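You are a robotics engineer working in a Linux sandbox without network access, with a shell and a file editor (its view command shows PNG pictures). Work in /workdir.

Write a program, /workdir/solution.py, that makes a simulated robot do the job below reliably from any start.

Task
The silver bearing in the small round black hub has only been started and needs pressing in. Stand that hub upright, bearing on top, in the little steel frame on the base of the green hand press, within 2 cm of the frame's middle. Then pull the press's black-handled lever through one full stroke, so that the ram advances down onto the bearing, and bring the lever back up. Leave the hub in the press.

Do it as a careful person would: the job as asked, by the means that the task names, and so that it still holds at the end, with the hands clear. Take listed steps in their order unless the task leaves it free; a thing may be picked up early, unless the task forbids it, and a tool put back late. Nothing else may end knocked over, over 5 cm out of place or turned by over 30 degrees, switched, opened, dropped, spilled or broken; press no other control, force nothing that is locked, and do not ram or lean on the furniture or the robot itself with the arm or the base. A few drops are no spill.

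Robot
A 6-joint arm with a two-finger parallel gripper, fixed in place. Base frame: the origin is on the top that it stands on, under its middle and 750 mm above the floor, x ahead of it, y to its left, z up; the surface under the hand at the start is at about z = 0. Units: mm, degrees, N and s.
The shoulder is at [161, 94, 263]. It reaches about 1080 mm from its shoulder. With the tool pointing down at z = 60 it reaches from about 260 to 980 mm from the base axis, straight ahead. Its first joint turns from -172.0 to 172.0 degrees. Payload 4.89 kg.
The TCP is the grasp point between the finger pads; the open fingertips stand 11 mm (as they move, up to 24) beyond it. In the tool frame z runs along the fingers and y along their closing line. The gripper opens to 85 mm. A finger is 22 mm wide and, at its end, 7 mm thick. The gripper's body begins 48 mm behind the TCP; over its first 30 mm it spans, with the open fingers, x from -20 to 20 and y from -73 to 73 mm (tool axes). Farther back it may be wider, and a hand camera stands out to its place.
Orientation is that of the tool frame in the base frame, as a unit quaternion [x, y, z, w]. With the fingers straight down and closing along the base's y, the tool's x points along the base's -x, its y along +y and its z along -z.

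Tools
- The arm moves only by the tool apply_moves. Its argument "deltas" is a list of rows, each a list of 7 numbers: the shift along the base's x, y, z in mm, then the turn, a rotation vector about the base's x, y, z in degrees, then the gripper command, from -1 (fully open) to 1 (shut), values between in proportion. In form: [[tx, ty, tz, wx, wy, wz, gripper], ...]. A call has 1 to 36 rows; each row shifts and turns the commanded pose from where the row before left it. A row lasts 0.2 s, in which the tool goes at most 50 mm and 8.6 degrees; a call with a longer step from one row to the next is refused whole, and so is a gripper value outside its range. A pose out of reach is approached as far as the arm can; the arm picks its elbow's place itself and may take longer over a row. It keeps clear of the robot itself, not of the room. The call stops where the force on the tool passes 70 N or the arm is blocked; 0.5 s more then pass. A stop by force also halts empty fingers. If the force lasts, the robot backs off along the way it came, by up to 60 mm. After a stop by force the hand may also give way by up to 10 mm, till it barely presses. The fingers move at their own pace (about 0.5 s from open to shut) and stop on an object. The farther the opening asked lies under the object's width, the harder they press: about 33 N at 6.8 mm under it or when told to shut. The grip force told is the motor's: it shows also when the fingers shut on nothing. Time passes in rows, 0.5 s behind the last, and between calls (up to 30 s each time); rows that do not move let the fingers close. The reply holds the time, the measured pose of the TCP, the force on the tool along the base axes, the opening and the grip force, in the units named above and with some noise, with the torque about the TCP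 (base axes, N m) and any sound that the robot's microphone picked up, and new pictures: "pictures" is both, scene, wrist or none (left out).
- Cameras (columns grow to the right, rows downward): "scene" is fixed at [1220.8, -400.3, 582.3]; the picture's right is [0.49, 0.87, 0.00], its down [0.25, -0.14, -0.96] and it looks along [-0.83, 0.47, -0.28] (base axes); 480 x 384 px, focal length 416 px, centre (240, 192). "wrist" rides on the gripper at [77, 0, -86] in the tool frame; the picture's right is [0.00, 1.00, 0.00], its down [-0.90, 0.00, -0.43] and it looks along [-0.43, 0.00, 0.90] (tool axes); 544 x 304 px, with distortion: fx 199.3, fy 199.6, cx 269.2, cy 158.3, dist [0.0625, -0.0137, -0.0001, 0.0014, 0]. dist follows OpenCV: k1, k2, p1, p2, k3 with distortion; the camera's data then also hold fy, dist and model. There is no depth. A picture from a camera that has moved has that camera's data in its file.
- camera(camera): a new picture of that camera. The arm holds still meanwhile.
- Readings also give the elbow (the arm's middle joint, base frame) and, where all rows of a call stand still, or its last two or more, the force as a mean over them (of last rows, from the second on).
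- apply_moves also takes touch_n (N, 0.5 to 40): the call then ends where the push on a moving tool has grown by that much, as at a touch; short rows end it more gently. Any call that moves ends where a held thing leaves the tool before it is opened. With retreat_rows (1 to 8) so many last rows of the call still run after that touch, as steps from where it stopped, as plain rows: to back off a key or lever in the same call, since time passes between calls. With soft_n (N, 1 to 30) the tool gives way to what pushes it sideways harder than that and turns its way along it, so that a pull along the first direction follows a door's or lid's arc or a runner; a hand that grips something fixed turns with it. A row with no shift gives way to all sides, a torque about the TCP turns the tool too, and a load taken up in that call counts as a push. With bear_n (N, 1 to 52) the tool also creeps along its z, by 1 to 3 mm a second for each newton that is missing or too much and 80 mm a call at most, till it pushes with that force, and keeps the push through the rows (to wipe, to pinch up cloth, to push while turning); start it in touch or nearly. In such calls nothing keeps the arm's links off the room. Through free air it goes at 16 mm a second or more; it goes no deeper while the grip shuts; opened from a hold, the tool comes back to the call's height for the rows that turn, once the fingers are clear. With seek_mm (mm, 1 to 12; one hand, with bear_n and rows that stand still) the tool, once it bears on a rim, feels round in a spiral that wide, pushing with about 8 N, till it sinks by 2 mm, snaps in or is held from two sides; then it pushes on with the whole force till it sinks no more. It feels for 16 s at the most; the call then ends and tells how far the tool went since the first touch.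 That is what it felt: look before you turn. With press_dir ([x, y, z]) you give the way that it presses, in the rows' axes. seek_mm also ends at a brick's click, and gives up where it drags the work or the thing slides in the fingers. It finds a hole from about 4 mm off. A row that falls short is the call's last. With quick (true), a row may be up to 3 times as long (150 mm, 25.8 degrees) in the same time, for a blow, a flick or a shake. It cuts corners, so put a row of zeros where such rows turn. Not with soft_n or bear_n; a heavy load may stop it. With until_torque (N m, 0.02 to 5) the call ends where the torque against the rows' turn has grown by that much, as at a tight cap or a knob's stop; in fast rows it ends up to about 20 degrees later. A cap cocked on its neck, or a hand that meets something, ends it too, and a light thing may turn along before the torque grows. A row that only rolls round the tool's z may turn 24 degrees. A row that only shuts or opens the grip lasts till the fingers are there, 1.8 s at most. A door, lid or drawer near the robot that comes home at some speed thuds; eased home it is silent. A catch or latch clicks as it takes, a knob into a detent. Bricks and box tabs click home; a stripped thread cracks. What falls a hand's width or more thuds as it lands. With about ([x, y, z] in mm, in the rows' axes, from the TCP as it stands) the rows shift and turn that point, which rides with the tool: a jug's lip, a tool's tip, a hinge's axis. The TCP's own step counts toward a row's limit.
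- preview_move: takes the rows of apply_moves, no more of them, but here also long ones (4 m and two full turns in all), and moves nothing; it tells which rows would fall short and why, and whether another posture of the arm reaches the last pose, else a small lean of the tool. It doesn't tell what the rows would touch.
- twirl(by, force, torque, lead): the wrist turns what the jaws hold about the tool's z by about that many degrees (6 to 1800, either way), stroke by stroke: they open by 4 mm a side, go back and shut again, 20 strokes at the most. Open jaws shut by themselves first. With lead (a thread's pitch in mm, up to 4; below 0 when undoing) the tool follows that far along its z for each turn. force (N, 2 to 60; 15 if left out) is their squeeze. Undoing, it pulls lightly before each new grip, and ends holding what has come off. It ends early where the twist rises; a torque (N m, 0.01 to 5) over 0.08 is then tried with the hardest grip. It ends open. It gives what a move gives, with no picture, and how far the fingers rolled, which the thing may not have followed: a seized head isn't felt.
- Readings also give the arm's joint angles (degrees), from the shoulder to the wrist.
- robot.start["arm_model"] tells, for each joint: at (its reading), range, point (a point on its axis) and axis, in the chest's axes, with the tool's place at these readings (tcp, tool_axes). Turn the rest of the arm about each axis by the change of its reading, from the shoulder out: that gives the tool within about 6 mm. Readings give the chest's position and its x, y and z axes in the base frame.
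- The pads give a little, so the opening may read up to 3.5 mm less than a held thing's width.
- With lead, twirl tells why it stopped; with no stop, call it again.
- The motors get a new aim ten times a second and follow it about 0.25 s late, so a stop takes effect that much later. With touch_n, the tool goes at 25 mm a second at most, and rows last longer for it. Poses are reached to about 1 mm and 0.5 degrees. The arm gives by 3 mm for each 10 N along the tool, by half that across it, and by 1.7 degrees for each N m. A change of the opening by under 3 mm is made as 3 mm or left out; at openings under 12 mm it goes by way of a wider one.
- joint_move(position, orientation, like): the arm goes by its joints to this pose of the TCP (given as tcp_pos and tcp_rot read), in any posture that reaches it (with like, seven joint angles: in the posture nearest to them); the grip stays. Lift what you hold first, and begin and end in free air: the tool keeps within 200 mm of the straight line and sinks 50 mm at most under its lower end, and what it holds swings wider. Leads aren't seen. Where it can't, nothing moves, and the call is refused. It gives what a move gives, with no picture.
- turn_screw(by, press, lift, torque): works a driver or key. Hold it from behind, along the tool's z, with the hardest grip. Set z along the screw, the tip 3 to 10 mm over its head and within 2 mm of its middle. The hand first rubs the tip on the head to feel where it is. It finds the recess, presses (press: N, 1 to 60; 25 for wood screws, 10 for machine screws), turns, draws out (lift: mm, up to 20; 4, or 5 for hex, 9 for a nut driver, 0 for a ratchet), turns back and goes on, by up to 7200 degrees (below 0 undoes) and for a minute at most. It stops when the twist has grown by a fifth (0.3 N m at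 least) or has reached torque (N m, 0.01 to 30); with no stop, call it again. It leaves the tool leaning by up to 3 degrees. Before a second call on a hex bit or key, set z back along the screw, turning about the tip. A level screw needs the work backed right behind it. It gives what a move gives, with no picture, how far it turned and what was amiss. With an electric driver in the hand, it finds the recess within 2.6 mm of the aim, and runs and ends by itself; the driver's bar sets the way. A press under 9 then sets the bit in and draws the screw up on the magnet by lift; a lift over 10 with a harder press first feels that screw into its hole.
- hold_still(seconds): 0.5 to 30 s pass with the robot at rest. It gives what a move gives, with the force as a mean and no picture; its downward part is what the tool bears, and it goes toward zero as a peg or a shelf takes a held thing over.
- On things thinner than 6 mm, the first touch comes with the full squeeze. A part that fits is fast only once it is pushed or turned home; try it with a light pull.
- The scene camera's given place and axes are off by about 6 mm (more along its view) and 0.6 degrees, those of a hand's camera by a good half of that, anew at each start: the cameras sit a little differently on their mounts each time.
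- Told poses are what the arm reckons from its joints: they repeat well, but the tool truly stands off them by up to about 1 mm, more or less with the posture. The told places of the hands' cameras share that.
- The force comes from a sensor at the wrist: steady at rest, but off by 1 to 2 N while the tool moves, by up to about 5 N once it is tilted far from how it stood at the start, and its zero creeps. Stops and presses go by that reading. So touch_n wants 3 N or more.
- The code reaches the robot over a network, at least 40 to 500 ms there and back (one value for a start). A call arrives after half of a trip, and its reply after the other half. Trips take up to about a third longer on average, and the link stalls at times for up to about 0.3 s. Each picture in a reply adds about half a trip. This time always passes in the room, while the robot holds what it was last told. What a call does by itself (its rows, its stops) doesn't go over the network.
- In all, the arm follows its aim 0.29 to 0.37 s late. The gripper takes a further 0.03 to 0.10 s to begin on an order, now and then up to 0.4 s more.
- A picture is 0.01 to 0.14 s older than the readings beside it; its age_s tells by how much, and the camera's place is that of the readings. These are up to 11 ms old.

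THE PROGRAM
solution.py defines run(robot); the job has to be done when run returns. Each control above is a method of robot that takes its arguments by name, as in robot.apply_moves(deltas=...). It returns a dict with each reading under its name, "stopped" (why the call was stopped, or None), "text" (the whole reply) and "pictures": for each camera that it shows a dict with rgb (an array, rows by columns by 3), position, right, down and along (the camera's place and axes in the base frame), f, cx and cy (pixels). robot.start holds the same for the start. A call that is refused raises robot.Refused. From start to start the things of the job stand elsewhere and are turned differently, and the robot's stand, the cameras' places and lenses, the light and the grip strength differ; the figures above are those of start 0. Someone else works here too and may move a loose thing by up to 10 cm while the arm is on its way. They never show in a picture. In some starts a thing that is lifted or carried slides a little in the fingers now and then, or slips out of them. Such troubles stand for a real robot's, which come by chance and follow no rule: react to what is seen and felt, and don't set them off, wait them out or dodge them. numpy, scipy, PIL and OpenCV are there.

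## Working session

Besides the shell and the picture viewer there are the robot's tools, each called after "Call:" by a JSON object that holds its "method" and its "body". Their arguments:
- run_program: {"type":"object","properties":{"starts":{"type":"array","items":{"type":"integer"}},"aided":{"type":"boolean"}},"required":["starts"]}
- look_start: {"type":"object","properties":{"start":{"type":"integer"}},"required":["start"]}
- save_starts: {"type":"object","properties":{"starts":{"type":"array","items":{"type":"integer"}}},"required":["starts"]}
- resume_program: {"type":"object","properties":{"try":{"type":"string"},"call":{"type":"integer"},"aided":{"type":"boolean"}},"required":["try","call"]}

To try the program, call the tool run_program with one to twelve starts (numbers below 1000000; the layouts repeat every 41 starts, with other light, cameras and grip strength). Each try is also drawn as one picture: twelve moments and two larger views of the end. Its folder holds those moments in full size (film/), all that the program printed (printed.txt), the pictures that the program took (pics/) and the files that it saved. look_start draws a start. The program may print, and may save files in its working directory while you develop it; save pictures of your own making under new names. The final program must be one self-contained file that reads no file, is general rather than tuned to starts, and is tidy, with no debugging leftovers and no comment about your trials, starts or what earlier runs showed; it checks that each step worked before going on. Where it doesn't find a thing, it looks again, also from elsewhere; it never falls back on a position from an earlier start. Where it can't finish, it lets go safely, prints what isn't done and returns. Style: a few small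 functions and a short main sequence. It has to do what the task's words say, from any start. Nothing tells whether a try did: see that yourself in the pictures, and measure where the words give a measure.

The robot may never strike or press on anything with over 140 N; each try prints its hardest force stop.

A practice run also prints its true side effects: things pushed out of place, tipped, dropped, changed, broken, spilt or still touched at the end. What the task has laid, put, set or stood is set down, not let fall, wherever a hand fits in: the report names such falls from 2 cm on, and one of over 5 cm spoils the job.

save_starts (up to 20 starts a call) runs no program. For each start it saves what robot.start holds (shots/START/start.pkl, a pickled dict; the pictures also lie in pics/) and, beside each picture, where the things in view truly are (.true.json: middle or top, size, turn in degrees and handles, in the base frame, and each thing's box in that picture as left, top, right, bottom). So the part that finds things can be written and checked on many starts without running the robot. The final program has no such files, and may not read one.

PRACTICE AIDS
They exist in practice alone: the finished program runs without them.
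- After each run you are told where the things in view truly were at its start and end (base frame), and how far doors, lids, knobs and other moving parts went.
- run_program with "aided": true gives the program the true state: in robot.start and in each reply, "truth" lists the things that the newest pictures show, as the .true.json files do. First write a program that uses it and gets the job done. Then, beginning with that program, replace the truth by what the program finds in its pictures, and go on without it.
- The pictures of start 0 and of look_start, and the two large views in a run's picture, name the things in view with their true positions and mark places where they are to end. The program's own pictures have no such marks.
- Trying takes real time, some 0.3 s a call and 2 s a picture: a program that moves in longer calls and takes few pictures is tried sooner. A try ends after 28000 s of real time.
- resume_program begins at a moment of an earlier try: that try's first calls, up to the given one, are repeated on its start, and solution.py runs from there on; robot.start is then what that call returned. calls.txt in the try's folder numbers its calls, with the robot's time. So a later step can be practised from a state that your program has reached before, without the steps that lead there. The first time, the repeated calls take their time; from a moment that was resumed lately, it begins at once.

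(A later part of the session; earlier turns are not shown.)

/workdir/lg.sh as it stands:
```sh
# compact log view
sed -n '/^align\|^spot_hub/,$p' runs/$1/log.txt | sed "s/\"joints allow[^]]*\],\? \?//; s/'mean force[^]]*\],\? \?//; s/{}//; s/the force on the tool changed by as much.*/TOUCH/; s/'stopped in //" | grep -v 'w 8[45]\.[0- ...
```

```bash
cd /workdir; sed -n 1,300p main.py
```

```text
"""Stand the hub in the hand press and press its bearing home with one stroke of the lever.

Places are in the press's frame (mm): the origin lies on the bench under the middle of the steel
frame, u runs toward the column, v to the left and z up. A pose is [u, v, z, heading, lean]: the
TCP, with the fingers leaning from straight down toward the heading and the hand camera on top.
A box is its three ranges.
"""
from contextlib import suppress

import cv2
import numpy as np
from scipy import ndimage, optimize
from scipy.spatial.transform import Rotation as Rot

# The press.
BASE = ((-62, 128), (-50, 50), (0, 25))
COLUMN = ((55, 115), (-25, 25), (25, 200))
HEAD = ((-22, 55), (-27, 27), (135, 200))
RAM = ((-9, 9), (-9, 9), (90, 240))
LEVER = [((12, 60), (-56, -27), (150, 260)), ((45, 100), (-52, -28), (260, 410))]
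SEAT, RIM_Z = np.array([0.0, 0.0, 25.0]), 30.0
PIVOT, HANDLE_RADIUS, LEVER_REST = np.array([28.0, -40.0, 168.0]), 220.0, -14.0
RAM_MEETS, BEARING_HOME, LEVER_RANGE = 80.0, 97.0, 110.0

# The hub's flange, boss and bearing (radius, bottom, top), and how it is held. Only a hand that
# leans by LEAN fits under the press's head.
STARTED = ((19.8, 0, 6), (14.8, 6, 22), (11, 22, 28.6))
PRESSED = (*STARTED[:2], (11, 22, 22))
BORE, BOSS_WIDTH = 4.0, 30.0
OPEN, WIDE, AJAR, SHUT = 85.0, 60.0, 39.0, 0.0
LEAN, TIP_OVER_FOOT = 58.0, 9.5
ENTRY_Z, DEEPEST_U = 82.0, 7.0

# The least fit (0 to 1) at which the hub counts as seen, and what a fit loses for each mm and
# degree that it has the hub off its support.
SEEN, PRIOR = 0.5, 0.013

# The hand behind its fingers (tool axes), and the arm.
HAND = [((60, 80), (-16, 16), (-118, -77)), ((80, 99), (-16, 16), (-118, -89)),
        ((35, 70), (-8, 8), (-130, -105)), ((-57, -35), (-17, 17), (-125, -79))]
SHOULDER = np.array([60.0, 0.0, 263.0])
WRIST_ASIDE, WRIST_LINK, WRIST_BEHIND = 134.0, 100.0, 242.0

# The part of the bench that is mapped.
CELL = 2
MAP_U, MAP_V = np.arange(-480, 200, CELL), np.arange(-360, 300, CELL)
MAP_Z, UNSEEN_HEIGHT = np.arange(0, 150, 3), 60

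UP = np.array([0.0, 0.0, 1.0, 0.0, 0.0])
ATTEMPTS = 7


class Setback(Exception):
    """A step did not work."""


# ---------------------------------------------------------------- geometry

def turn(angle):
    return Rot.from_euler("z", angle, degrees=True).as_matrix()


def attitude(pose):
    heading, lean = np.asarray(pose)[..., 3], np.asarray(pose)[..., 4]
    return Rot.from_euler("ZYZ", np.stack([heading, 180 - lean, 0 * lean + 180], -1), degrees=True)


def lattice(*axes):
    return np.stack(np.meshgrid(*axes, indexing="ij"), -1).astype(float)


def level(us, vs, z):
    return lattice(us, vs, [z])[:, :, 0]


def fill(boxes, step):
    """Points throughout the boxes, at most a step apart."""
    return np.concatenate([
        lattice(*[np.linspace(a, b, int(np.ceil((b - a) / step)) + 1) for a, b in box]).reshape(-1, 3)
        for box in boxes])


def shifted(pose, by):
    return pose + np.pad(by, (0, 5 - len(by)))


def subdivide(poses, step):
    """The way on from the first pose through the others, in pieces short enough for a row."""
    way = []
    for a, b in zip(poses, poses[1:]):
        d = np.subtract(b, a)
        count = max(np.linalg.norm(d[:3]) / step, np.linalg.norm(d[3:]) / min(8.0, step / 3), 1)
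        way.extend(np.linspace(a, b, int(np.ceil(count)) + 1)[1:])
    return way


def finger_boxes(width):
    y, tip = width / 2, 24 - 13 * (width / OPEN) ** 3
    left = [((-11, 11), (y, y + 7), (tip - 6, tip)), ((-11, 11), (y, y + 14), (tip - 34, tip - 6)),
            ((-19, 19), (y, y + 29), (-45, tip - 34)), ((-20, 20), (0, max(66, y + 30)), (-90, -45))]
    return left + [(xs, (-b, -a), zs) for xs, (a, b), zs in left]


def tower():
    """The parts of the press that hide the bench behind them."""
    return [fill([box], 20) for box in (COLUMN, HEAD, RAM)]


def grasps(feet, headings, leans):
    """Poses that hold a hub standing at any of the feet, its axis well within the pads."""
    angles = lattice(headings, leans).reshape(-1, 2)
    heading, lean = np.radians(angles.T)
    back = 11 * np.sin(lean)
    rise = TIP_OVER_FOOT + 11 * np.abs(np.sin(lean)) + 23 * np.cos(lean)
    poses = np.column_stack([-back * np.cos(heading), -back * np.sin(heading), rise, angles])
    return (np.pad(np.reshape(feet, (-1, 1, 3)), ((0, 0), (0, 0), (0, 2))) + poses).reshape(-1, 5)


def viewpoint(camera, heading, lean):
    """The pose that brings the hand camera to a place."""
    pose = np.array([*camera, heading, lean], float)
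    return shifted(pose, -attitude(pose).apply([77, 0, -86]))


def on_handle(angles, slant):
    """The poses that hold the lever's handle, pulled forward by each angle."""
    slope = np.radians(np.add(angles, LEVER_REST))
    places = PIVOT + HANDLE_RADIUS * np.column_stack([-np.sin(slope), 0 * slope, np.cos(slope)])
    return np.column_stack([places, 0 * slope, np.subtract(angles, slant)])


# ---------------------------------------------------------------- the arm

class Arm:
    """Moves, feels and looks in the press's frame, as far as that is known."""

    def __init__(self, robot):
        self.robot, self.reply = robot, robot.start
        self.origin, self.yaw, self.mount_error = np.zeros(3), 0.0, np.zeros(6)
        self.width, self.aligned, self.room = OPEN, False, None
        self.trail, self.failed, self.missed = [], [], []
        joints = self.reply["joint angles"]
        self.pose = np.array([0, 0, 0, 180 + joints[0] - joints[-1], 0])
        self.aim_where_it_is()

    def set_frame(self, origin, yaw):
        place, heading = self.based(self.pose[:3]), self.pose[3] + self.yaw
        self.origin, self.yaw, self.trail = origin * [1, 1, 0], yaw, []
        self.pose = np.array([*self.local(place), heading - yaw, self.pose[4]])

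    def based(self, point):
        return self.origin + turn(self.yaw) @ point

    def local(self, point):
        return (point - self.origin) @ turn(self.yaw)

    def measured(self):
        axes = turn(-self.yaw) @ Rot.from_quat(self.reply["tcp_rot"]).as_matrix()
        heading, lean = np.degrees(np.arctan2([axes[0, 1], axes[2, 0]], [-axes[1, 1], -axes[2, 2]]))
        heading += 360 * round((self.pose[3] - heading) / 360)
        return np.array([*self.local(self.reply["tcp_pos"]), heading, lean])

    def force(self):
        return np.array(self.reply["ft_force"]) @ turn(self.yaw)

    def holds(self):
        return self.width == SHUT and self.reply["gripper_width"] > 15

    def aim_where_it_is(self):
        self.pose = self.measured()
        self.aim = np.array(self.reply["tcp_pos"]), Rot.from_quat(self.reply["tcp_rot"])

    def rows(self, poses):
        """The rows that lead from the present aim through the poses, and the aim after them."""
        (place, rotation), rows = self.aim, []
        for pose in poses:
            shift = (self.based(pose[:3]) - place).round(1)
            twist = (attitude(pose + [0, 0, 0, self.yaw, 0]) * rotation.inv()).as_rotvec(degrees=True).round(1)
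            place, rotation = place + shift, Rot.from_rotvec(twist, degrees=True) * rotation
            rows.append([float(x) for x in (*shift, *twist, 1 - 2 * self.width / OPEN)])
        return rows, (place, rotation)

    def reaches(self, *poses):
        way = subdivide([self.pose, *poses], 45)
        rows, _ = self.rows(way[::-(len(way) // 36 + 1)][::-1])
        return "fall short" not in self.robot.preview_move(deltas=rows)["text"]

    def feel(self, *poses, step=45.0, **guard):
        """Goes through the poses; tells whether something stopped the hand on the way."""
        way, held = subdivide([self.pose, *poses], step), self.holds()
        for first in range(0, len(way), 36):
            part = way[first:first + 36]
            line = np.array([self.pose, *subdivide([self.pose, *part], 0.5)])
            rows, aim = self.rows(part)
            self.reply, self.pose, self.aim = self.robot.apply_moves(deltas=rows, **guard), part[-1], aim
            text, astray = self.reply["text"], np.abs(self.measured() - self.pose).max()
            if self.reply["stopped"] or "measured one" in text or astray > 3 + 0.4 * np.linalg.norm(self.force()):
                reached = np.linalg.norm(line - self.measured(), axis=1).argmin()
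                self.trail.extend(line[:reached:20])
                self.pose, self.aim = line[reached], self.rows([line[reached]])[1]
                if "row's line" not in text:
                    self.aim_where_it_is()
                if held and ("left the tool" in text or not self.holds()):
                    raise Setback("the fingers lost their hold")
                return True
            self.trail.extend(part)
        return False

    def move(self, *poses, **how):
        if self.feel(*poses, **how):
            self.failed.append(poses[-1])
            raise Setback("the hand did not get through")

    def grip(self, width):
        self.width, self.trail = width, [self.pose]
        rows, self.aim = self.rows([self.pose])
        self.reply = self.robot.apply_moves(deltas=rows)

    def picture(self):
        """What the hand camera sees besides the fingers."""
        axes, width = Rot.from_quat(self.reply["tcp_rot"]), self.reply["gripper_width"]
        fingers = [axes.apply(fill([box], 10)) + self.reply["tcp_pos"] for box in finger_boxes(width)]
        return without(self.robot.camera(camera="wrist")["pictures"]["wrist"], fingers, 4)

    def view(self, picture):
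        """A picture, with its camera's place and axes in the press's frame."""
        axes = {k: picture[k] @ turn(self.yaw) for k in ("right", "down", "along")}
        return remounted(dict(picture, position=self.local(picture["position"]), **axes), self.mount_error)

    def pictures_from(self, poses):
        self.width, pictures = OPEN, []
        for pose in filter(self.reaches, poses):
            self.move(pose, pose)
            pictures.append(self.picture())
        return pictures

    def wrist(self, poses):
        """For each pose: points along the wrist's links, and whether the joints reach it."""
        x, _, z = np.moveaxis(attitude(poses).as_matrix(), 2, 0)
        shoulder, centre = self.local(SHOULDER), poses[:, :3] - WRIST_BEHIND * z
        u, v, _ = (centre - shoulder).T
        radius = np.maximum(np.hypot(u, v), WRIST_ASIDE)
        swing = np.arctan2(v, u) - np.arcsin(WRIST_ASIDE / radius)
        side = np.column_stack([-np.sin(swing), np.cos(swing), 0 * swing])
        link = np.cross(z, side)
        bend = np.linalg.norm(link, axis=1)
        link /= bend[:, None]
        knee = centre - WRIST_LINK * link
        stretch = np.linalg.norm(knee - WRIST_ASIDE * side - shoulder, axis=1)
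        roll = np.degrees(np.arctan2(np.sum(z * np.cross(x, link), 1), -np.sum(x * link, 1)))
        reached = ((radius > 215) & (stretch > 165) & (stretch < 800) & (bend > 0.35) & (np.abs(roll) < 168)
                   & (np.abs(np.degrees(swing) + 180 - poses[:, 3] - roll) < 90)
                   & (np.abs(np.degrees(swing) + self.yaw) < 107))
        links = [(centre + 60 * z, centre - 20 * z), (centre, knee - 20 * link), (knee, knee - 150 * side)]
        return np.concatenate([np.linspace(a, b, 6, axis=1) for a, b in links], 1), reached


# ---------------------------------------------------------------- pictures

def project(view, points):
    d = np.float32(points) - np.float32(view["position"])
    depth = np.maximum(d @ np.float32(view["along"]), 1.0)
    x, y = (np.clip(d @ np.float32(view[k]) / depth, -1.6, 1.6) for k in ("right", "down"))
    k1, k2, p1, p2, k3 = map(float, view.get("dist", np.zeros(5)))
    r = np.minimum(x * x + y * y, 3.0)
    gain = 1 + r * (k1 + r * (k2 + r * k3)) + 2 * p1 * y + 2 * p2 * x
    return np.float32(np.stack([view["cx"] + view["f"] * (x * gain + p2 * r),
                                view["cy"] + view.get("fy", view["f"]) * (y * gain + p1 * r)], -1))


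def sample(view, layer, points):
    """A layer of the view at a grid of points; NaN where they are out of sight."""
    return cv2.remap(layer, project(view, points), None, cv2.INTER_LINEAR, borderValue=np.nan)


def remounted(view, error):
    """The view, with its camera shifted (mm) and turned (degrees) along its own axes."""
    axes = np.array([view["right"], view["down"], view["along"]])
    right, down, along = Rot.from_rotvec(error[3:], degrees=True).as_matrix() @ axes
    return dict(view, position=view["position"] + error[:3] @ axes, right=right, down=down, along=along)


def covered(view, bodies, margin=1):
    """The pixels that show any of the convex bodies, which are given by points."""
    mask = np.zeros(view["rgb"].shape[:2], np.uint8)
    for points in bodies:
        cv2.fillConvexPoly(mask, cv2.convexHull(np.int32(project(view, points).round())), 1)
    return cv2.dilate(mask, None, iterations=margin) > 0


def without(view, bodies, margin=1):
    return dict(view, rgb=np.where(covered(view, bodies, margin)[..., None], np.nan, np.float32(view["rgb"])))


def balanced(view):
    """The red, green and blue layers, rid of the camera's colour cast."""
    rgb = np.float32(view["rgb"]) + 1
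    soft = cv2.GaussianBlur(rgb, (5, 5), 2)
    return cv2.split(rgb / np.nanmedian(soft / soft.mean(2, keepdims=True), (0, 1)))
```

```bash
cd /workdir; sed -n 300,600p main.py
```

```text
def peak(scores):
    """Where the scores are highest, in fractions of cells from their middle, and that score."""
    i, j = np.add(np.unravel_index(scores[1:-1, 1:-1].argmax(), np.subtract(scores.shape, 2)), 1)
    rest = [0.5 * (a - c) / min(a - 2 * b + c, -1e-9)
            for a, b, c in (scores[i - 1:i + 2, j], scores[i, j - 1:j + 2])]
    return [i, j] + np.clip(rest, -1, 1) - np.subtract(scores.shape, 1) / 2, scores[i, j]


def match(views, layers, pattern, centre, reach, step, yaw=0.0):
    """Where around a centre a level pattern fits the views best, and how well (0 to 1)."""
    half = len(pattern) // 2
    span = step * np.arange(-int(reach / step) - half, int(reach / step) + half + 1)
    points = level(span, span, 0) @ turn(yaw).T + centre
    total = count = 0
    for view, layer in zip(views, layers):
        patch = sample(view, layer, points)
        seen = cv2.erode(np.uint8(np.isfinite(patch)), np.ones(pattern.shape))[half:-half, half:-half]
        fit = cv2.matchTemplate(np.nan_to_num(patch), np.float32(pattern), cv2.TM_CCOEFF_NORMED)
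        total, count = total + seen * fit.clip(0, 1) ** 2, count + seen
    cells, score = peak(np.sqrt(total / np.maximum(count, 0.4 * len(views))))
    return centre + turn(yaw) @ [*(step * cells), 0], score


# ---------------------------------------------------------------- finding the press

def guess_press(views):
    """The rough origin and yaw at which the press's shape covers the green of the views."""
    masks, column = [], np.array([np.mean(COLUMN[0]), 0, 0])
    for view in views:
        r, g, b = (np.log(cv2.GaussianBlur(c, (3, 3), 2) + 4) for c in balanced(view))
        green = (g - r > 0.15) & (g - b > 0.3 * (g - r)) & (g - b < 1.2 * (g - r))
        masks.append(cv2.blur(np.float32(green), (3, 3)))

    def share(boxes, poses):
        c, s = np.cos(np.radians(poses[:, 2:])), np.sin(np.radians(poses[:, 2:]))
        u, v, z = (fill(boxes, 22) - column).T
        points = np.stack([poses[:, :1] + c * u - s * v, poses[:, 1:2] + s * u + c * v, z + 0 * c], -1)
        return np.mean([np.nan_to_num(sample(*pair, points)).mean(1) for pair in zip(views, masks)], 0)

    body = [(*BASE[:2], (22, 22)), COLUMN, HEAD]
    around = [((-85, 150), (v, v), (12, 12)) for v in (-72, 72)] + [((u, u), (-72, 72), (12, 12)) for u in (-85, 150)]
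    poses = lattice(np.arange(-100, 1100, 12), np.arange(-1000, 1000, 12), [0]).reshape(-1, 3)
    poses = poses[np.argsort(-share([COLUMN], poses))[:200]]
    near = np.arange(-12, 13, 2)
    for steps in lattice([0], [0], np.arange(-180, 180, 10)), lattice(near, near, near):
        poses = (poses[:, None] + steps.reshape(-1, 3)).reshape(-1, 3)
        poses = poses[[np.argmax(share(body, poses) - 0.4 * share(around, poses))]]
    x, y, yaw = poses[0]
    return [x, y, 0] - turn(yaw) @ column, yaw


def see_frame(view, reach, yaw=0.0):
    """The middle of the steel frame's rim, a grey square on green, and how well it fits."""
    r, g, b = balanced(view)
    span = np.arange(-34, 35)
    square = np.clip(np.abs(np.abs(lattice(span, span)).max(-1) - 25.3) - 2.3, 0, 1)
    return match([view], [(g - (2 * r + b) / 3) / (g + 20)], cv2.GaussianBlur(square, (0, 0), 1.2),
                 np.array([0, 0, RIM_Z]), reach, 1.0, yaw)


def find_press(arm, attempt):
    """Sets the arm's frame on the press, looking from high up; each attempt from another side."""
    pictures = list(arm.robot.start["pictures"].values())
    origin, _ = guess_press(pictures)
    aside = (0, 20, -20, 45, -45, 70, -70)[attempt % 7]
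    bearing = np.clip(np.degrees(np.arctan2(origin[1], origin[0])) + aside, -75, 75)
    camera = turn(bearing) @ [np.clip(np.linalg.norm(origin) - 170, 400, 600), 0, 600]
    pictures += arm.pictures_from([viewpoint(arm.local(camera), 180 + bearing - arm.yaw, 0)])
    arm.set_frame(*guess_press(pictures))
    pictures += arm.pictures_from([viewpoint([-280, 0, 600], arm.pose[3], 0)])
    fits = [(*see_frame(arm.view(pictures[-1]), 45, yaw), yaw) for yaw in range(-24, 25, 2)]
    middle, score, yaw = max(fits, key=lambda fit: fit[1])
    if score < 0.55:
        raise Setback("the press's steel frame is not in sight")
    arm.set_frame(arm.based(middle), arm.yaw + yaw)


def align(arm, pictures):
    """Refines the press's frame and the hand camera's mount until all views of the empty rim agree."""
    views = [arm.view(p) for p in pictures]
    seen = [(view, middle) for view in views for middle, score in [see_frame(view, 15)] if score > 0.7]
    if len(seen) < 4:
        raise Setback("the press's steel frame was not seen clearly")

    def ray(view, point):
        d = point - view["position"]
        return np.array([d @ view["right"], d @ view["down"]]) / np.linalg.norm(d)

    def misfit(x):
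        rays = [(ray(view, middle) - ray(remounted(view, x[2:]), [*x[:2], RIM_Z])) / 0.002 for view, middle in seen]
        return np.concatenate([*rays, x[2:5] / 2.5, x[5:] / 0.4])

    x = optimize.least_squares(misfit, np.zeros(8), loss="soft_l1", f_scale=2).x
    yaws = np.arange(-10, 10.5, 1.0)
    fits = [sum(see_frame(view, 15, yaw)[1] for view, _ in seen) for yaw in yaws]
    near = np.abs(yaws - yaws[np.argmax(fits)]) <= 3
    a, b, _ = np.polyfit(yaws[near], np.array(fits)[near], 2)
    arm.set_frame(arm.based([*x[:2], 0]), arm.yaw + np.clip(-b / (2 * a), -12, 12))
    arm.mount_error, arm.aligned = x[2:], True


# ---------------------------------------------------------------- finding the hub and what is around it

def circles(sizes, phase=0.0):
    """Points round an upright axis, for each radius and height."""
    angle = np.radians(np.arange(0, 360, 10) + phase)
    return np.concatenate([np.column_stack([r * np.cos(angle), r * np.sin(angle), z + 0 * angle]) for r, z in sizes])


def brightness(view):
    return np.log(view["rgb"].mean(2) + 12)


def edge_field(grey):
    """Edges as complex numbers at twice their normal's angle, evened out for contrast."""
    down, right = np.gradient(grey)
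    power = down ** 2 + right ** 2
    nearby = cv2.GaussianBlur(np.nan_to_num(power), (0, 0), 2.2)
    return (right + 1j * down) ** 2 * ((power + 1e-9) * (nearby + 0.02 ** 2)) ** -0.5


def spot_hub(views, rise, doubtful, step=1.5):
    """How well, and where, the views show the upright hub's round edges at a height."""
    us, vs = np.arange(MAP_U[0], MAP_U[-1], step), np.arange(MAP_V[0], MAP_V[-1], step)
    span = np.arange(-24, 24.1, step) + 1e-6
    around, scores = span + 1j * span[:, None], 0
    for (radius, _, top), weight in zip(STARTED, (0.25, 0.25, 0.5)):
        fields = np.array([edge_field(sample(view, brightness(view), level(us, vs, rise + top))) for view in views])
        field = np.nansum(fields, 0) / np.maximum(np.isfinite(fields).sum(0), 0.5 * len(views))
        ring = np.exp(-(np.abs(around) - radius) ** 2 / 2)
        ring = weight * ring / ring.sum() * around / around.conj()
        scores = scores + cv2.filter2D(field.real, -1, ring.real) + cv2.filter2D(field.imag, -1, ring.imag)
    for u, v, _ in doubtful:
        scores -= 0.1 * (np.hypot(us[:, None] - u, vs - v) < 15)
    i, j = np.unravel_index(scores.argmax(), scores.shape)
    return scores[i, j], np.array([us[i], vs[j], rise])


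def hub_outline(view, foot, shape):
    """The points of the hub's edges that a view can see, and what the edge field holds there."""
    sizes = [shape[0][:2], shape[1][:2], *[(r, top) for r, _, top in (*shape, shape[2])], (BORE, shape[2][2])]
    points = circles(sizes)
    x, y, z = (points + (view["position"] - foot - points) * np.arange(0.005, 0.3, 0.005)[:, None, None]).T
    hidden = np.any([(np.hypot(x, y) < r) & (z > bottom) & (z < top) for r, bottom, top in shape], (0, 2))
    normal = (project(view, circles(sizes, 3) + foot) - project(view, circles(sizes, -3) + foot)) @ [1j, -1]
    return points[~hidden], (normal / normal.conj())[~hidden]


def fit_hub(views, foot, reach, shape=STARTED):
    """Fits the hub's outline near a place; gives the fit's worth, the foot and the axis."""
    fields = [edge_field(cv2.GaussianBlur(brightness(view), (3, 3), 0.8)) for view in views]
    outlines = [hub_outline(view, foot, shape) for view in views]
    top = np.array([0, 0, shape[2][2]])
    sight = np.mean([view["position"] for view in views], 0) - foot - top

    def placed(guesses, points):
        axes = Rot.from_rotvec(np.pad(guesses[:, 3:], ((0, 0), (0, 1))), degrees=True).as_matrix()
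        shift = guesses[:, None, :3] @ [[1, 0, 0], [0, 1, 0], sight / sight[2]]
        return (points - top) @ axes.transpose(0, 2, 1) + top + foot + shift

    def worth(guesses):
        votes = np.hstack([sum(sample(view, np.float32(part(field)), placed(guesses, points)) * part(wanted)
                               for part in (np.real, np.imag))
                           for view, field, (points, wanted) in zip(views, fields, outlines)])
        return np.nansum(votes, 1) / (np.isfinite(votes).sum(1) + 10) - PRIOR * np.linalg.norm(guesses[:, 2:], axis=1)

    span, fine = np.arange(-reach, reach + 0.1), [0, -0.5, 0.5]
    tilts = np.arange(-15, 16, 2.5)
    close = lattice(fine, fine, [0, -1, 1], [0, -1, 1], [0, -1, 1])
    best = np.zeros(5)
    for steps in (lattice(span, span, [0, -5, 5], [0], [0]), close, lattice([0], [0], range(-6, 7, 2), tilts, tilts),
                  close, close, close, close / 2):
        guesses = best + steps.reshape(-1, 5)
        best = guesses[worth(guesses).argmax()]
    bottom, above = placed(best[None], np.array([[0, 0, 0], [0, 0, 1]]))[0]
    return worth(best[None])[0], bottom, above - bottom


def agreement(views, bodies):
    """How well the views' textures agree at each height over each cell, known bodies aside."""
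    layers, volume = [], []
    for view in views:
        grey = brightness(view)
        detail = cv2.GaussianBlur(grey, (5, 5), 0.7) - cv2.GaussianBlur(grey, (9, 9), 1.8)
        detail /= np.sqrt(cv2.GaussianBlur(detail ** 2, (7, 7), 1.5) + 0.008 ** 2)
        layers.append(np.where(covered(view, bodies), np.nan, detail))
    for z in MAP_Z:
        points = level(MAP_U, MAP_V, z)
        stack = np.array([sample(*pair, points) for pair in zip(views, layers)])
        others, power = np.float32(np.isfinite(stack).sum(0) - 1), np.nansum(stack ** 2, 0)
        shared, most = (cv2.GaussianBlur(a, (0, 0), 1.6) for a in (np.nansum(stack, 0) ** 2 - power, others * power))
        volume.append(shared / (most + 6))
    return np.array(volume)


def height_map(views, bodies):
    """The height of whatever stands on each cell, by semi-global matching."""
    cost = -agreement(views, bodies)
    cost[0] -= 0.03
    total = np.zeros_like(cost)
    for axis, way in (1, 1), (1, -1), (2, 1), (2, -1):
        lines, sums = (np.moveaxis(a, axis, 0)[::way] for a in (cost, total))
        best = np.zeros_like(lines[0])
        for line, out in zip(lines, sums):
            best -= best.min(0)
            best = line + np.minimum(best, ndimage.minimum_filter1d(best, 3, 0) + 0.08).clip(max=0.7)
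            out += best
    seen = sum(np.isfinite(sample(view, brightness(view), level(MAP_U, MAP_V, 40))) for view in views) >= 3
    return np.where(seen, trimmed(views, ndimage.minimum_filter(MAP_Z[total.argmin(0)], 3)), UNSEEN_HEIGHT)


def trimmed(views, heights):
    """The heights without the fringe of dark bench that matching adds to bright things."""
    tops = level(MAP_U, MAP_V, 0) + heights[..., None] * UP[:3]
    tones = np.array([sample(view, brightness(view), tops) for view in views])
    tone = np.nansum(tones, 0) / np.maximum(np.isfinite(tones).sum(0), 1)
    fringe = np.maximum(tone, np.median(tone[heights == 0])) < ndimage.maximum_filter(tone, 11) - 0.5
    return ndimage.grey_opening(np.where(fringe, ndimage.minimum_filter(heights, 7), heights), 3)


class Room:
    """The free space around the press: how far each place is from everything but the hub."""
    VOXEL = 2 * CELL

    def __init__(self, arm, views, hub):
        heights = height_map(views, [*tower(), hub + circles([(r, z) for r, *zs in STARTED for z in zs])])
        u, v, _ = np.moveaxis(level(MAP_U, MAP_V, 0), 2, 0)
        off_base = np.max([BASE[0][0] - u, u - BASE[0][1] - 20, np.abs(v) - BASE[1][1]], 0)
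        on_press = (off_base < 2) | (off_base < 14) & (heights <= BASE[2][1])
        self.arm, self.heights = arm, heights * (np.hypot(u - hub[0], v - hub[1]) > 22)
        tops = ndimage.maximum_filter(np.where((self.heights > 8) & ~on_press, self.heights + 5, -99), 2)[::2, ::2]
        places = lattice(MAP_U[::2], MAP_V[::2], np.arange(-12, 460, self.VOXEL))
        solid = places[..., 2] <= np.maximum(tops, -12)[..., None]
        for box in BASE, COLUMN, HEAD, RAM, *LEVER:
            low, high = np.transpose(box)
            solid |= ((places >= low - 1) & (places <= high + 1)).all(-1)
        self.corner = places[0, 0, 0].copy()
        self.field = self.VOXEL * (ndimage.distance_transform_edt(~solid) - ndimage.distance_transform_edt(solid) + solid)

    def distance(self, points):
        cells = np.moveaxis((points - self.corner) / self.VOXEL, -1, 0)
        return ndimage.map_coordinates(self.field, cells, order=1, mode="nearest").min(-1)

    def clearance(self, poses):
        """The room left round hand and wrist in each pose; far below zero if out of reach."""
        poses = np.array(poses)
        axes = attitude(poses).as_matrix().transpose(0, 2, 1)
        body = np.array([turn(a) @ [38, 0, z] for a in range(0, 360, 30) for z in range(-180, -89, 15)])
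        wrist, reached = self.arm.wrist(poses)
        gaps = [self.distance(points @ axes + poses[:, None, :3]) - margin
                for points, margin in ((fill(finger_boxes(AJAR), 11), 0), (fill(HAND, 16), 3), (body, 3))]
        return np.min([*gaps, self.distance(wrist) - 55], 0) - 1000 * ~reached

    def best(self, poses, enough, cost):
        """The pose in reach with enough clearance at the least cost, and its clearance. Poses like
        those that have failed count as tighter."""
        gaps, counted = self.clearance(poses), 0
        for _ in range(15):
            for failed in self.arm.failed[counted:]:
                gaps -= 8 * (np.linalg.norm(poses - failed, axis=1) < 22)
            counted, index = len(self.arm.failed), np.argmax(np.minimum(gaps, enough) - cost)
            if gaps[index] < -12 or self.arm.reaches(poses[index] + 50 * UP, poses[index]):
                return poses[index], gaps[index]
            gaps -= 1000 * (np.linalg.norm(poses - poses[index], axis=1) < 22)
        return poses[index], -np.inf

    def bare_spots(self):
        bare = ndimage.distance_transform_edt(np.pad(self.heights < 7, 1))[1:-1, 1:-1] * CELL > 28
        spots = level(MAP_U, MAP_V, 0)[::7, ::7][bare[::7, ::7]]
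        return spots[(spots[:, 0] > -400) & (spots[:, 0] < -60) & (np.abs(spots[:, 1]) < 260)]

    def route(self, goal):
        """A low, free way for the hand to a goal, if need be round the front of the press."""
        ways, ends = [], [self.arm.pose, goal]
        for lift in 0, 15, 30, 50, 80, 120, 170, 250:
            z = min(end[2] for end in ends) + lift
            a, b = (end + UP * max(z - end[2], 0) for end in ends)
            for front in np.inf, -110, -170:
                ways.append([a, *(shifted(p, [min(front - p[0], 0)]) for p in (a, b)), b, goal])

        def cost(way):
            gaps = self.clearance(subdivide([self.arm.pose, *way], 15)) - 10 * self.arm.holds()
            length = np.linalg.norm(np.diff([self.arm.pose, *way], axis=0)[:, :3], axis=1).sum()
            return np.exp(-gaps.clip(-30) / 4).sum() + 0.006 * length

        ways = [[b for a, b in zip([None, *way], way) if not np.array_equal(a, b)] for way in ways]
        for way in sorted(ways, key=cost)[:6]:
            if self.arm.reaches(*way):
                return way
        self.arm.failed.append(goal - 50 * UP)
        raise Setback("the arm finds no way there")


def survey_poses(attempt):
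    """A ring over the bench before the press and a row along its right side, elsewhere at each attempt."""
    poses = []
    for k, angle in enumerate(np.radians(np.arange(-100, 260, 30))):
        u, v = -180 + 140 * np.cos(angle), -15 + 195 * np.sin(angle)
        poses.append(viewpoint([u, v, 400 + 30 * (k % 2)], 90, 18 - 14 * np.sin(angle)))
```

```bash
cd /workdir; sed -n 600,900p main.py; cat wrap.py
```

```text
        poses.append(viewpoint([u, v, 400 + 30 * (k % 2)], 90, 18 - 14 * np.sin(angle)))
    for k, u in enumerate(range(-290, -40, 60)):
        poses.append(viewpoint([u, -155 - 65 * (k % 2), 400], 0, 28 - 8 * k))
    return shifted(np.array(poses), [(0, 0, 0), (0, 15, 0), (-30, -15, 0), (0, 30, 40)][attempt % 4])


def close_poses(attempt):
    """Two near views of the steel frame, from the side and from the front."""
    aside = np.array([-8, 8, 5]) * (attempt % 4)
    return [viewpoint(aside + [-100, -130, 250], 55, 50), viewpoint(aside + [-120, 0, 220], 0, 50)]


def survey(arm, attempt):
    """Maps the room around the press; gives the hub's foot."""
    if attempt and not arm.aligned:
        find_press(arm, attempt)
    poses = survey_poses(attempt)
    poses = [*poses[arm.wrist(poses)[1]], *close_poses(attempt)]
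    if arm.room:
        arm.move(*arm.room.route(poses[0]))
    pictures = arm.pictures_from(poses)
    if not arm.aligned:
        align(arm, pictures)
    views = [arm.view(p) for p in pictures]
    clear = [without(view, tower()) for view in views]
    score, hub = max((spot_hub(clear, rise, arm.missed) for rise in (0, 14, SEAT[2])), key=lambda found: found[0])
    if score < SEEN:
        raise Setback("no upright hub is in sight")
    arm.room = Room(arm, views, hub)
    return hub


def inspect(arm, place, attempt):
    """The foot of the hub at a place in the press, whether it is seated, and whether it is pressed."""
    views = [arm.view(p) for p in arm.pictures_from(close_poses(attempt)[::-1])]
    started, pressed = (fit_hub(views, place, 12, shape) for shape in (STARTED, PRESSED))
    worth, foot, axis = max(started, pressed, key=lambda fit: fit[0])
    if worth < SEEN:
        raise Setback("the hub does not show in the press")
    return foot, np.abs(foot - SEAT).max() < 4 and np.hypot(*axis[:2]) < 0.1, pressed[0] > started[0]


# ---------------------------------------------------------------- moving the hub

def in_press(place):
    return np.hypot(*place[:2]) < 45


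def way_out(pose):
    """From a grasp up into free air; from under the press's head, low and backward."""
    if not in_press(pose):
        return [pose + 50 * UP]
    return [shifted(pose, turn(pose[3]) @ [back, 0, ENTRY_Z - pose[2]]) for back in (0, -70)]


def choose_grasp(room, hub):
    """A leaning grasp if there is room for one, else a steep one."""
    poses = grasps(hub, np.arange(-30, 125, 5), [LEAN])
    pose, gap = room.best(poses, 0 if in_press(hub) else 16, 0.02 * np.abs(poses[:, 3]))
    if gap < 4 and not in_press(hub):
        poses = grasps(hub, np.arange(-60, 300, 5), [-20, -10, 0, 10, 20, 30])
        pose, gap = room.best(poses, 14, 0.015 * np.abs(poses[:, 3] - 45) + 0.05 * np.abs(poses[:, 4] - 10))
    if gap < -12:
        raise Setback("there is no room for the fingers around the hub")
    return pose


def last_look(arm, hub):
    """How far the hub stands from where it was seen, as it shows between the open fingers."""
    worth, now, _ = fit_hub([arm.view(arm.picture())], hub, 10)
    if worth < SEEN or np.linalg.norm((now - hub)[:2]) > 6:
        arm.missed.append(hub)
        raise Setback("the hub is not where it was seen")
    return (now - hub)[:2]


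def pick(arm, hub):
    """Takes the hub by its boss and lifts it."""
    pose = choose_grasp(arm.room, hub)
    arm.width = WIDE if in_press(hub) else AJAR
    arm.move(*arm.room.route(way_out(pose)[-1]))
    pose = shifted(pose, [min(DEEPEST_U - hub[0], 0)] if in_press(hub) else last_look(arm, hub))
    arm.move(*way_out(pose)[::-1], pose, step=10, touch_n=8)
    arm.grip(SHUT)
    if abs(arm.reply["gripper_width"] - BOSS_WIDTH) > 4:
        raise Setback("the fingers did not close on the hub's boss")
    arm.move(*way_out(pose), step=20)


def lower(arm, pose):
    """Lowers the hub toward a pose until it rests; gives how far above the pose that was."""
    if not arm.feel(pose - 5 * UP, step=2, touch_n=4):
        raise Setback("the hub found nothing to stand on")
    return arm.measured()[2] - pose[2]


def release(arm):
    arm.grip(AJAR)
    arm.move(*way_out(arm.pose), step=15)


def put_aside(arm, hub):
    """Stands the hub on a bare spot where a leaning hand can take it; gives that spot."""
    poses = grasps(arm.room.bare_spots(), np.arange(-15, 125, 15), [LEAN])
    if not len(poses):
        raise Setback("there is no bare spot on the bench to change the grip")
    detour = np.linalg.norm(poses[:, :2] - hub[:2], axis=1) + np.linalg.norm(poses[:, :2] - [-80, 0], axis=1)
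    leaning, gap = arm.room.best(poses, 10, 0.012 * detour + 0.01 * np.abs(poses[:, 3]))
    if gap < 4:
        raise Setback("there is no room on the bench to change the grip")
    spot = (leaning - grasps([0, 0, 0], [leaning[3]], [LEAN])[0])[:3]
    poses = grasps(spot, np.arange(-60, 300, 5), [arm.pose[4]])
    pose, _ = arm.room.best(poses, 7, 0.05 * np.abs(poses[:, 3] - arm.pose[3]))
    arm.move(*arm.room.route(way_out(pose)[-1]), step=25)
    if lower(arm, pose) > 18:
        raise Setback("something stands on the spot for changing the grip")
    release(arm)
    return spot


def put_in_press(arm):
    """Stands the hub in the steel frame; if it rests too high, feels around for the lowest place."""
    pose, rests = choose_grasp(arm.room, SEAT), {}

    def rest_at(aside):
        aim = shifted(pose, aside)
        arm.move(way_out(arm.pose)[0], way_out(aim)[0], step=5)
        return lower(arm, aim)

    arm.move(*arm.room.route(way_out(pose)[-1]), step=25)
    arm.move(way_out(pose)[0], step=10, touch_n=8)
    for aside in (0, 0), (3, 0), (-3, 0), (0, 3), (0, -3), (6, 0), (-6, 0):
        rests[aside] = rest_at(aside)
        if rests[aside] < 3.5:
            break
    else:
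        rest_at(np.mean([aside for aside in rests if rests[aside] < min(rests.values()) + 2], 0))
    release(arm)
    return SEAT


def load_press(arm, attempt):
    """Finds the hub and moves it, changing the grip on the way if need be, until it shows seated."""
    hub = survey(arm, attempt)
    for _ in range(5):
        if in_press(hub):
            hub, seated, _ = inspect(arm, hub, attempt)
            if seated:
                return
        pick(arm, hub)
        hub = put_in_press(arm) if arm.pose[4] > LEAN - 10 else put_aside(arm, hub)
    raise Setback("the hub is not seated in the steel frame")


# ---------------------------------------------------------------- the lever

class Lever:
    """The press's lever, worked by its handle."""

    def __init__(self, arm):
        self.arm, self.angle, self.offset = arm, 0.0, np.zeros(3)
        for self.slant in 30, 40, 20, 50, 10:
            if arm.reaches(*on_handle([55, 30, 0, 30, 60, 80, BEARING_HOME + 6], self.slant)):
                return
        raise Setback("the arm cannot follow the lever")

    def take(self):
        self.arm.width = WIDE
        self.arm.move(*on_handle([55, 40, 30, 20, 12], self.slant))
        self.arm.move(*on_handle([6, 0], self.slant), step=15, touch_n=10)
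        self.arm.grip(SHUT)
        if not self.arm.holds():
            raise Setback("the fingers missed the lever's handle")

    def swing(self, end, **how):
        """Turns to an angle, easing any load across the arc; gives the resistance met there."""
        poses = on_handle(np.linspace(self.angle, end, int(abs(end - self.angle) / 3) + 2)[1:], self.slant)
        stopped = self.arm.feel(*shifted(poses, self.offset), **how)
        outward = (poses[-1, :3] - PIVOT) / HANDLE_RADIUS
        across = np.array([[0, 1, 0], outward])
        load = across @ self.arm.force()
        self.angle, self.offset = end, self.offset + 0.12 * (load - load.clip(-3, 3)) @ across
        return np.inf if stopped else self.arm.force() @ np.cross(*across)

    def pull(self):
        """Pulls until the resistance rises above that of the sliding bearing; gives the angle."""
        for angle in 3, *np.linspace(15, RAM_MEETS, 5):
            if self.swing(angle) > 25:
                return angle
        loads = []
        for angle in *np.arange(RAM_MEETS + 4, BEARING_HOME, 3), *np.arange(BEARING_HOME, LEVER_RANGE, 0.6):
            loads.append(self.swing(angle))
            if loads[-1] > (np.median(loads[1:5]) + 6 if angle > BEARING_HOME else 45):
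                break
        return angle

    def bring_back(self):
        for angle in np.linspace(self.angle, 6, 6)[1:]:
            self.swing(angle)
        self.swing(-1, step=3, touch_n=8)
        if self.arm.measured()[4] + self.slant > 4:
            raise Setback("the lever did not come all the way up")

    def leave(self):
        self.arm.grip(WIDE)
        self.arm.move(*on_handle(np.linspace(self.arm.pose[4] + self.slant, 55, 9)[1:], self.slant), step=28)


def stroke(arm, attempt):
    """Pulls the lever down to its stop and brings it back up."""
    if attempt:
        load_press(arm, attempt)
    lever = Lever(arm)
    try:
        lever.take()
        end = lever.pull()
        lever.bring_back()
    finally:
        lever.leave()
    if not BEARING_HOME < end < LEVER_RANGE - 2:
        raise Setback("the lever did not stop where the bearing is home")


def confirm(arm, attempt):
    """Sees that the hub stands in the frame with its bearing flush, and takes the hand away."""
    _, seated, pressed = inspect(arm, SEAT, attempt)
    if not (seated and pressed):
        raise Setback("the hub does not show seated with its bearing flush")
    arm.move(shifted(arm.pose, [-60, -40, 100]))


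# ---------------------------------------------------------------- the job

def back_off(arm):
    """Takes whatever is held back to where it was gripped, lets go and leaves."""
    if arm.holds():
        with suppress(Setback):
            arm.feel(*arm.trail[::-1], step=10, touch_n=10)
    way = way_out(arm.pose) if arm.pose[2] < 130 else arm.trail[:-4:-1]
    arm.grip(max(arm.width, AJAR))
    arm.feel(*way, step=15)


def persist(arm, step):
    """Takes a step, afresh after every setback; tells whether it worked in the end."""
    for attempt in range(ATTEMPTS):
        try:
            step(arm, attempt)
            return True
        except (Setback, arm.robot.Refused) as setback:
            print(f"Setback: {setback}.")
            back_off(arm)
    return False


def run(robot):
    arm = Arm(robot)
    to_do = {"finding the press": find_press, "standing the hub in its frame": load_press,
             "the lever's stroke": stroke, "the check that the bearing is in": confirm}
    for name, step in list(to_do.items()):
        if not persist(arm, step):
            print(f"Not done: {', '.join(to_do)}.")
            return
        del to_do[name]
    print("Done: the hub stands in the press, its bearing is pressed in and the lever is up.")


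# ======== development logging ========
import pickle as _pk, time as _time, traceback as _tb
_L = []
def _log(*a):
    _L.append(" ".join(str(np.round(x, 1).tolist()) if isinstance(x, np.ndarray) else str(x) for x in a))
class _Robot:
    def __init__(s, r): s.r, s.start, s.Refused, s.n = r, r.start, r.Refused, 0
    def __getattr__(s, name):
        def call(**k):
            r = getattr(s.r, name)(**k); s.n += 1
            if name == 'camera':
                t = [(t['centre'], t.get('tilt')) for t in r.get('truth', []) if 'spindle' in t['name']]
                _log('   #', s.n, 'pic', t, '|', *[_A[0].local(np.array(c)) - [0, 0, 11] for c, _ in t])
            elif name == 'preview_move':
                _log('   #', s.n, 'preview', r['text'][:130])
            else:
                _log('   #', s.n, r['time_s'], len(k.get('deltas', [])), 'at', _A[0].local(np.array(r['tcp_pos'])), 'aim', _A[0].pose, 'g', r['grip_force'], 'F', np.array(r['ft_force']) @ turn(_A[0].yaw), 'w', r['gripper_width'], 'j', np.round(r['joint angles']).astype(int).tolist(), r['text'].split('time_s')[0].strip()[:170], {k: v for k, v in r.items() if k not in s.start and k not in ('stopped', 'mean force') and 'joints allow' not in k} or '')
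            return r
        return call
_A = []
_init = Arm.__init__
def _i(s, r): _A[:] = [s]; _init(s, r)
Arm.__init__ = _i
def _wrap(name, show):
    f = globals()[name]
    def g(*a, **k):
        t = _time.process_time()
        try: r = f(*a, **k)
        except Setback as e:
            _log(name, 'SETBACK', e); raise
        _log(name, *show(r, *a), f'({_time.process_time()-t:.1f}s)')
        return r
    globals()[name] = g
_S = []
_match = match
def match(*a, **k):
    r = _match(*a, **k); _S.append(r[1]); return r
def _loc(r, arm, pics):
    r = (r, arm.room)
    _pk.dump(dict(heights=r[1].heights, hub=r[0], origin=arm.origin, yaw=arm.yaw, mount=arm.mount_error), open(f'map{arm.robot.n:03d}.pkl', 'wb'))
    return [r[0], 'base', arm.origin + turn(arm.yaw) @ r[0]]
_wrap('fit_hub', lambda r, v, foot, *a: [len(v), 'near', foot, '->', r[1], 'tilt %.1f worth %.2f' % (np.degrees(np.arccos(r[2][2].clip(-1, 1))), r[0])]); _wrap('spot_hub', lambda r, *a: [r[1], '%.2f' % r[0]]); _wrap('survey', _loc)
_wrap('find_press', lambda r, arm, a: [arm.origin, round(arm.yaw, 2), 'score %.2f' % _S[-1]])
_wrap('align', lambda r, arm, p: [arm.origin, round(arm.yaw, 2), arm.mount_error])
for _n in 'choose_grasp carry lower put_aside inspect pick put_in_press stroke back_off'.split():
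    if _n in globals(): _wrap(_n, lambda r, *a: [r])
_best = Room.best
def _b(s, *a):
    r = _best(s, *a); _log('best', r[0], 'gap %.1f' % r[1], len(a[0])); return r
Room.best = _b
_pull = Lever.pull
def _p(s):
    r = _pull(s); _log('pull', round(r, 1)); return r
Lever.pull = _p
_run = run
def run(robot):
    try: _run(_Robot(robot))
    finally: open('log.txt', 'w').write("\n".join(_L) + "\n")
```

```bash
cd /workdir; bash lg.sh 020_start2074 all 170 | head -32; cat e7.py; cat data.py
```

```text
align [500.2,-370.3,0] 0.07 [-0.6,-1,-2,-0.1,-0.2,-0.1]
spot_hub [-189,115.5,14] 0.43
best [-197.8,122.8,31,20,58] gap -2.4 31
best [-190.9,126,34.1,0,10] gap 4.0 432
   # 67 68.0 7 at [-190.8,126.1,84.1] aim [-101.5,-2.7,105.7,-0.1,50] g 0.1 F [0.5,0.2,-0.8] w 38.9  
fit_hub 1 near [-189,126,0] -> [-190.2,125.8,0] tilt 0.0 worth 1.11   # 68 T tilt 0)] | [-190,126.5,0]
   # 69 71.6 6 at [-191.9,125.9,34.3] aim [-190.9,126,84.1,0,10] g 0.0 F [-1,0.4,0.2] w 38.9  
   # 70 72.8 1 at [-191.9,125.9,34.6] aim [-192.2,125.8,34.1,0,10] g 28.3 F [-0.8,0.4,0.1] w 30.8  
   # 71 74.3 3 at [-192,126.5,84.3] aim [-192.2,125.8,34.1,0,10] g 27.7 F [0,0.2,-0.5] w 30.8  
best [-139,-175.6,31,-15,58] gap 9.3 2290
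best [-131.9,-178,34.1,0,10] gap 10.9 72
   # 75 79.3 15 at [-131.3,-178.2,84.6] aim [-192.2,125.8,84.1,0,10] g 27.9 F [-0.7,0.5,0] w 30.1  
   # 76 85.5 28 at [-131.6,-178,34.9] aim [-131.9,-178,84.1,0,10] g 27.5 F [-0.5,0.6,0.6] w 30.1  {row 27': "TOUCH
lower 0.8392917263829744
   # 77 86.8 1 at [-131.6,-177.9,34.8] aim [-131.9,-178,35,0,10] g 0.2 F [-0.4,0.5,0.3] w 38.9  
   # 78 88.5 4 at [-131.6,-177.6,85.1] aim [-131.9,-178,35,0,10] g 0.0 F [-0.3,0,-0.2] w 38.9  
put_aside [-130,-178,0]
best [-129.2,-187.3,31,95,58] gap 17.0 31
   # 81 93.1 15 at [-128.9,-186.6,80.6] aim [-131.9,-178,85,0,10] g 0.0 F [-1.1,0.8,-0.5] w 38.9  
fit_hub 1 near [-130,-178,0] -> [-128.8,-177.5,0] tilt 0.0 worth 0.99   # 82 T tilt 0)] | [-130.4,-178.6,0]
   # 83 96.6 7 at [-127.5,-186.2,30.4] aim [-129.2,-187.3,81,95,58] g 0.0 F [-0.4,1,0.3] w 38.9  
   # 84 97.9 1 at [-127.4,-186.2,30.5] aim [-127.9,-186.8,31,95,58] g 27.7 F [-0.7,0.8,0.1] w 30.1  
   # 85 99.3 3 at [-127.9,-186.7,80.4] aim [-127.9,-186.8,31,95,58] g 28.4 F [-0.6,1.2,-1.5] w 30.1  
best [-9.3,0,56,0,58] gap 9.2 31
   # 88 103.2 18 at [-112.2,-30.6,131.1] aim [-127.9,-186.8,81,95,58] g 22.8 F [-1.4,-1,-0.1] w 0.0  {row 13': 'the held thing left the tool; the commanded pose is now th
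put_in_press SETBACK the fingers lost their hold
   # 89 104.9 1 at [-112.1,-30.7,130.9] aim [-112.2,-30.6,131.1,15.5,57.7] g 0.1 F [-1.6,-1.1,-0.1] w 38.9  
   # 90 106.3 3 at [-114.4,-44.1,130.5] aim [-112.2,-30.6,131.1,15.5,57.7] g 0.0 F [-1,-0.5,-0.6] w 38.9  
   # 92 109.7 11 at [-204.7,-212,286.2] aim [-114.2,-44.1,131,22.4,58] g 0.0 F [0.4,0.6,-1] w 38.9  
spot_hub [-292.5,-231,14] 0.40   # 149 T tilt 180)] | [-167.3,-73.5,6]
survey SETBACK no upright hub is in sight
survey SETBACK no upright hub is in sight
import re,glob,numpy as np
for r in sorted(glob.glob('runs/01[012]_*')):
    L=open(r+'/log.txt').read().split('\n'); truth=None; held=None
    for l in L:
        m=re.search(r'pic \[\(\[.*\], (\d+)\)\] \| (\[.*\])',l)
        if m:
            truth=np.array(eval(m[2]))
            if held is not None:
                h=np.radians(aim[3]); d=truth-at
                print('   later fwd %.1f side %.1f z %.1f tilt %s t+%.1f'%(d[0]*np.cos(h)+d[1]*np.sin(h), -d[0]*np.sin(h)+d[1]*np.cos(h), d[2], m[1], t-held),end='')
        m=re.search(r'# \d+ ([\d.]+) (\d+) at (\[.*?\]) aim (\[.*?\]).* w ([\d.]+) j',l)
        if m:
            t=float(m[1]); at=np.array(eval(m[3])); aim=np.array(eval(m[4])); w=float(m[5])
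            if held is None and 27<w<34 and at[2]<70:
                held=t; h=np.radians(aim[3]); d=truth-at
                print('\n',r[5:],'lean %d w %.1f fwd %.1f side %.1f z %.1f'%(aim[4],w,d[0]*np.cos(h)+d[1]*np.sin(h), -d[0]*np.sin(h)+d[1]*np.cos(h), d[2]),end='')
            elif held is not None and not 20<w<36:
                if w<20: print('   LOST t+%.1f'%(t-held),end='')
                held=None
import glob,re,pickle,ast,numpy as np,cv2
from dev import load
import main as M
from scipy.spatial.transform import Rotation as Rot
CAM=np.array([[0,1,0],[-0.9026,0,-0.4305],[-0.4305,0,0.9026]])
def run(name):
    """list of dicts: view (press frame), truth foot, tilt, width, call"""
    fs=sorted(glob.glob(f'runs/{name}/pics/*_wrist.png'),key=lambda f:int(f.split('/')[-1].split('_')[0]));fs=[f for f in fs if '/000_' not in f]
    m=pickle.load(open(sorted(glob.glob(f'runs/{name}/map*.pkl'))[0],'rb'))
    arm=M.Arm.__new__(M.Arm); arm.origin,arm.yaw,arm.mount_error=m['origin'],m['yaw'],m['mount']
    out=[];w=85;aim=None
    for l in open(f'runs/{name}/log.txt'):
        k=re.search(r' w ([\d.]+) j',l)
        if k: w=float(k[1]); aim=ast.literal_eval(re.search(r'aim (\[.*?\])',l)[1])
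        k=re.match(r'\s+# (\d+) pic (.*)',l)
        if k:
            p=load(fs[len(out)]); t=ast.literal_eval(k[2].split("|")[0])
            R=np.array([p['right'],p['down'],p['along']]).T@CAM
            rep=dict(gripper_width=w,tcp_rot=Rot.from_matrix(R).as_quat(),tcp_pos=p['position']-R@[77,0,-86])
            out.append(dict(raw=p,pic=wf(p,rep),call=int(k[1]),w=w,aim=np.array(aim),file=fs[len(out)],
                 foot=arm.local(np.array(t[0][0]))-[0,0,11] if t else None,tilt=t[0][1] if t else None))
            out[-1]['view']=arm.view(out[-1]['pic'])
    return arm,out
def wf(p,rep):
    axes=Rot.from_quat(rep['tcp_rot']);w=rep['gripper_width']
    return M.without(p,[axes.apply(M.fill([b],10))+rep['tcp_pos'] for b in M.finger_boxes(w)],1 if w<35 else 4)
```

```bash
cd /workdir; ls runs/020_start2072 runs/020_start2072/film; cat runs/020_start2072/printed.txt; ls runs | wc -l
```

```text
runs/020_start2072:
calls.txt
film
film.png
log.txt
map063.pkl
map136.pkl
map202.pkl
map267.pkl
pics
printed.txt
solution.py

runs/020_start2072/film:
00_0s.png
01_23s.png
02_40s.png
03_71s.png
04_95s.png
05_115s.png
06_147s.png
07_175s.png
08_220s.png
09_277s.png
10_328s.png
11_394s.png
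Setback: the fingers lost their hold.
Setback: the hub is not where it was seen.
Setback: the hub is not where it was seen.
Setback: the hub is not where it was seen.
Setback: no upright hub is in sight.
Setback: no upright hub is in sight.
Setback: no upright hub is in sight.
Not done: standing the hub in its frame, the lever's stroke, the check that the bearing is in.
79
```

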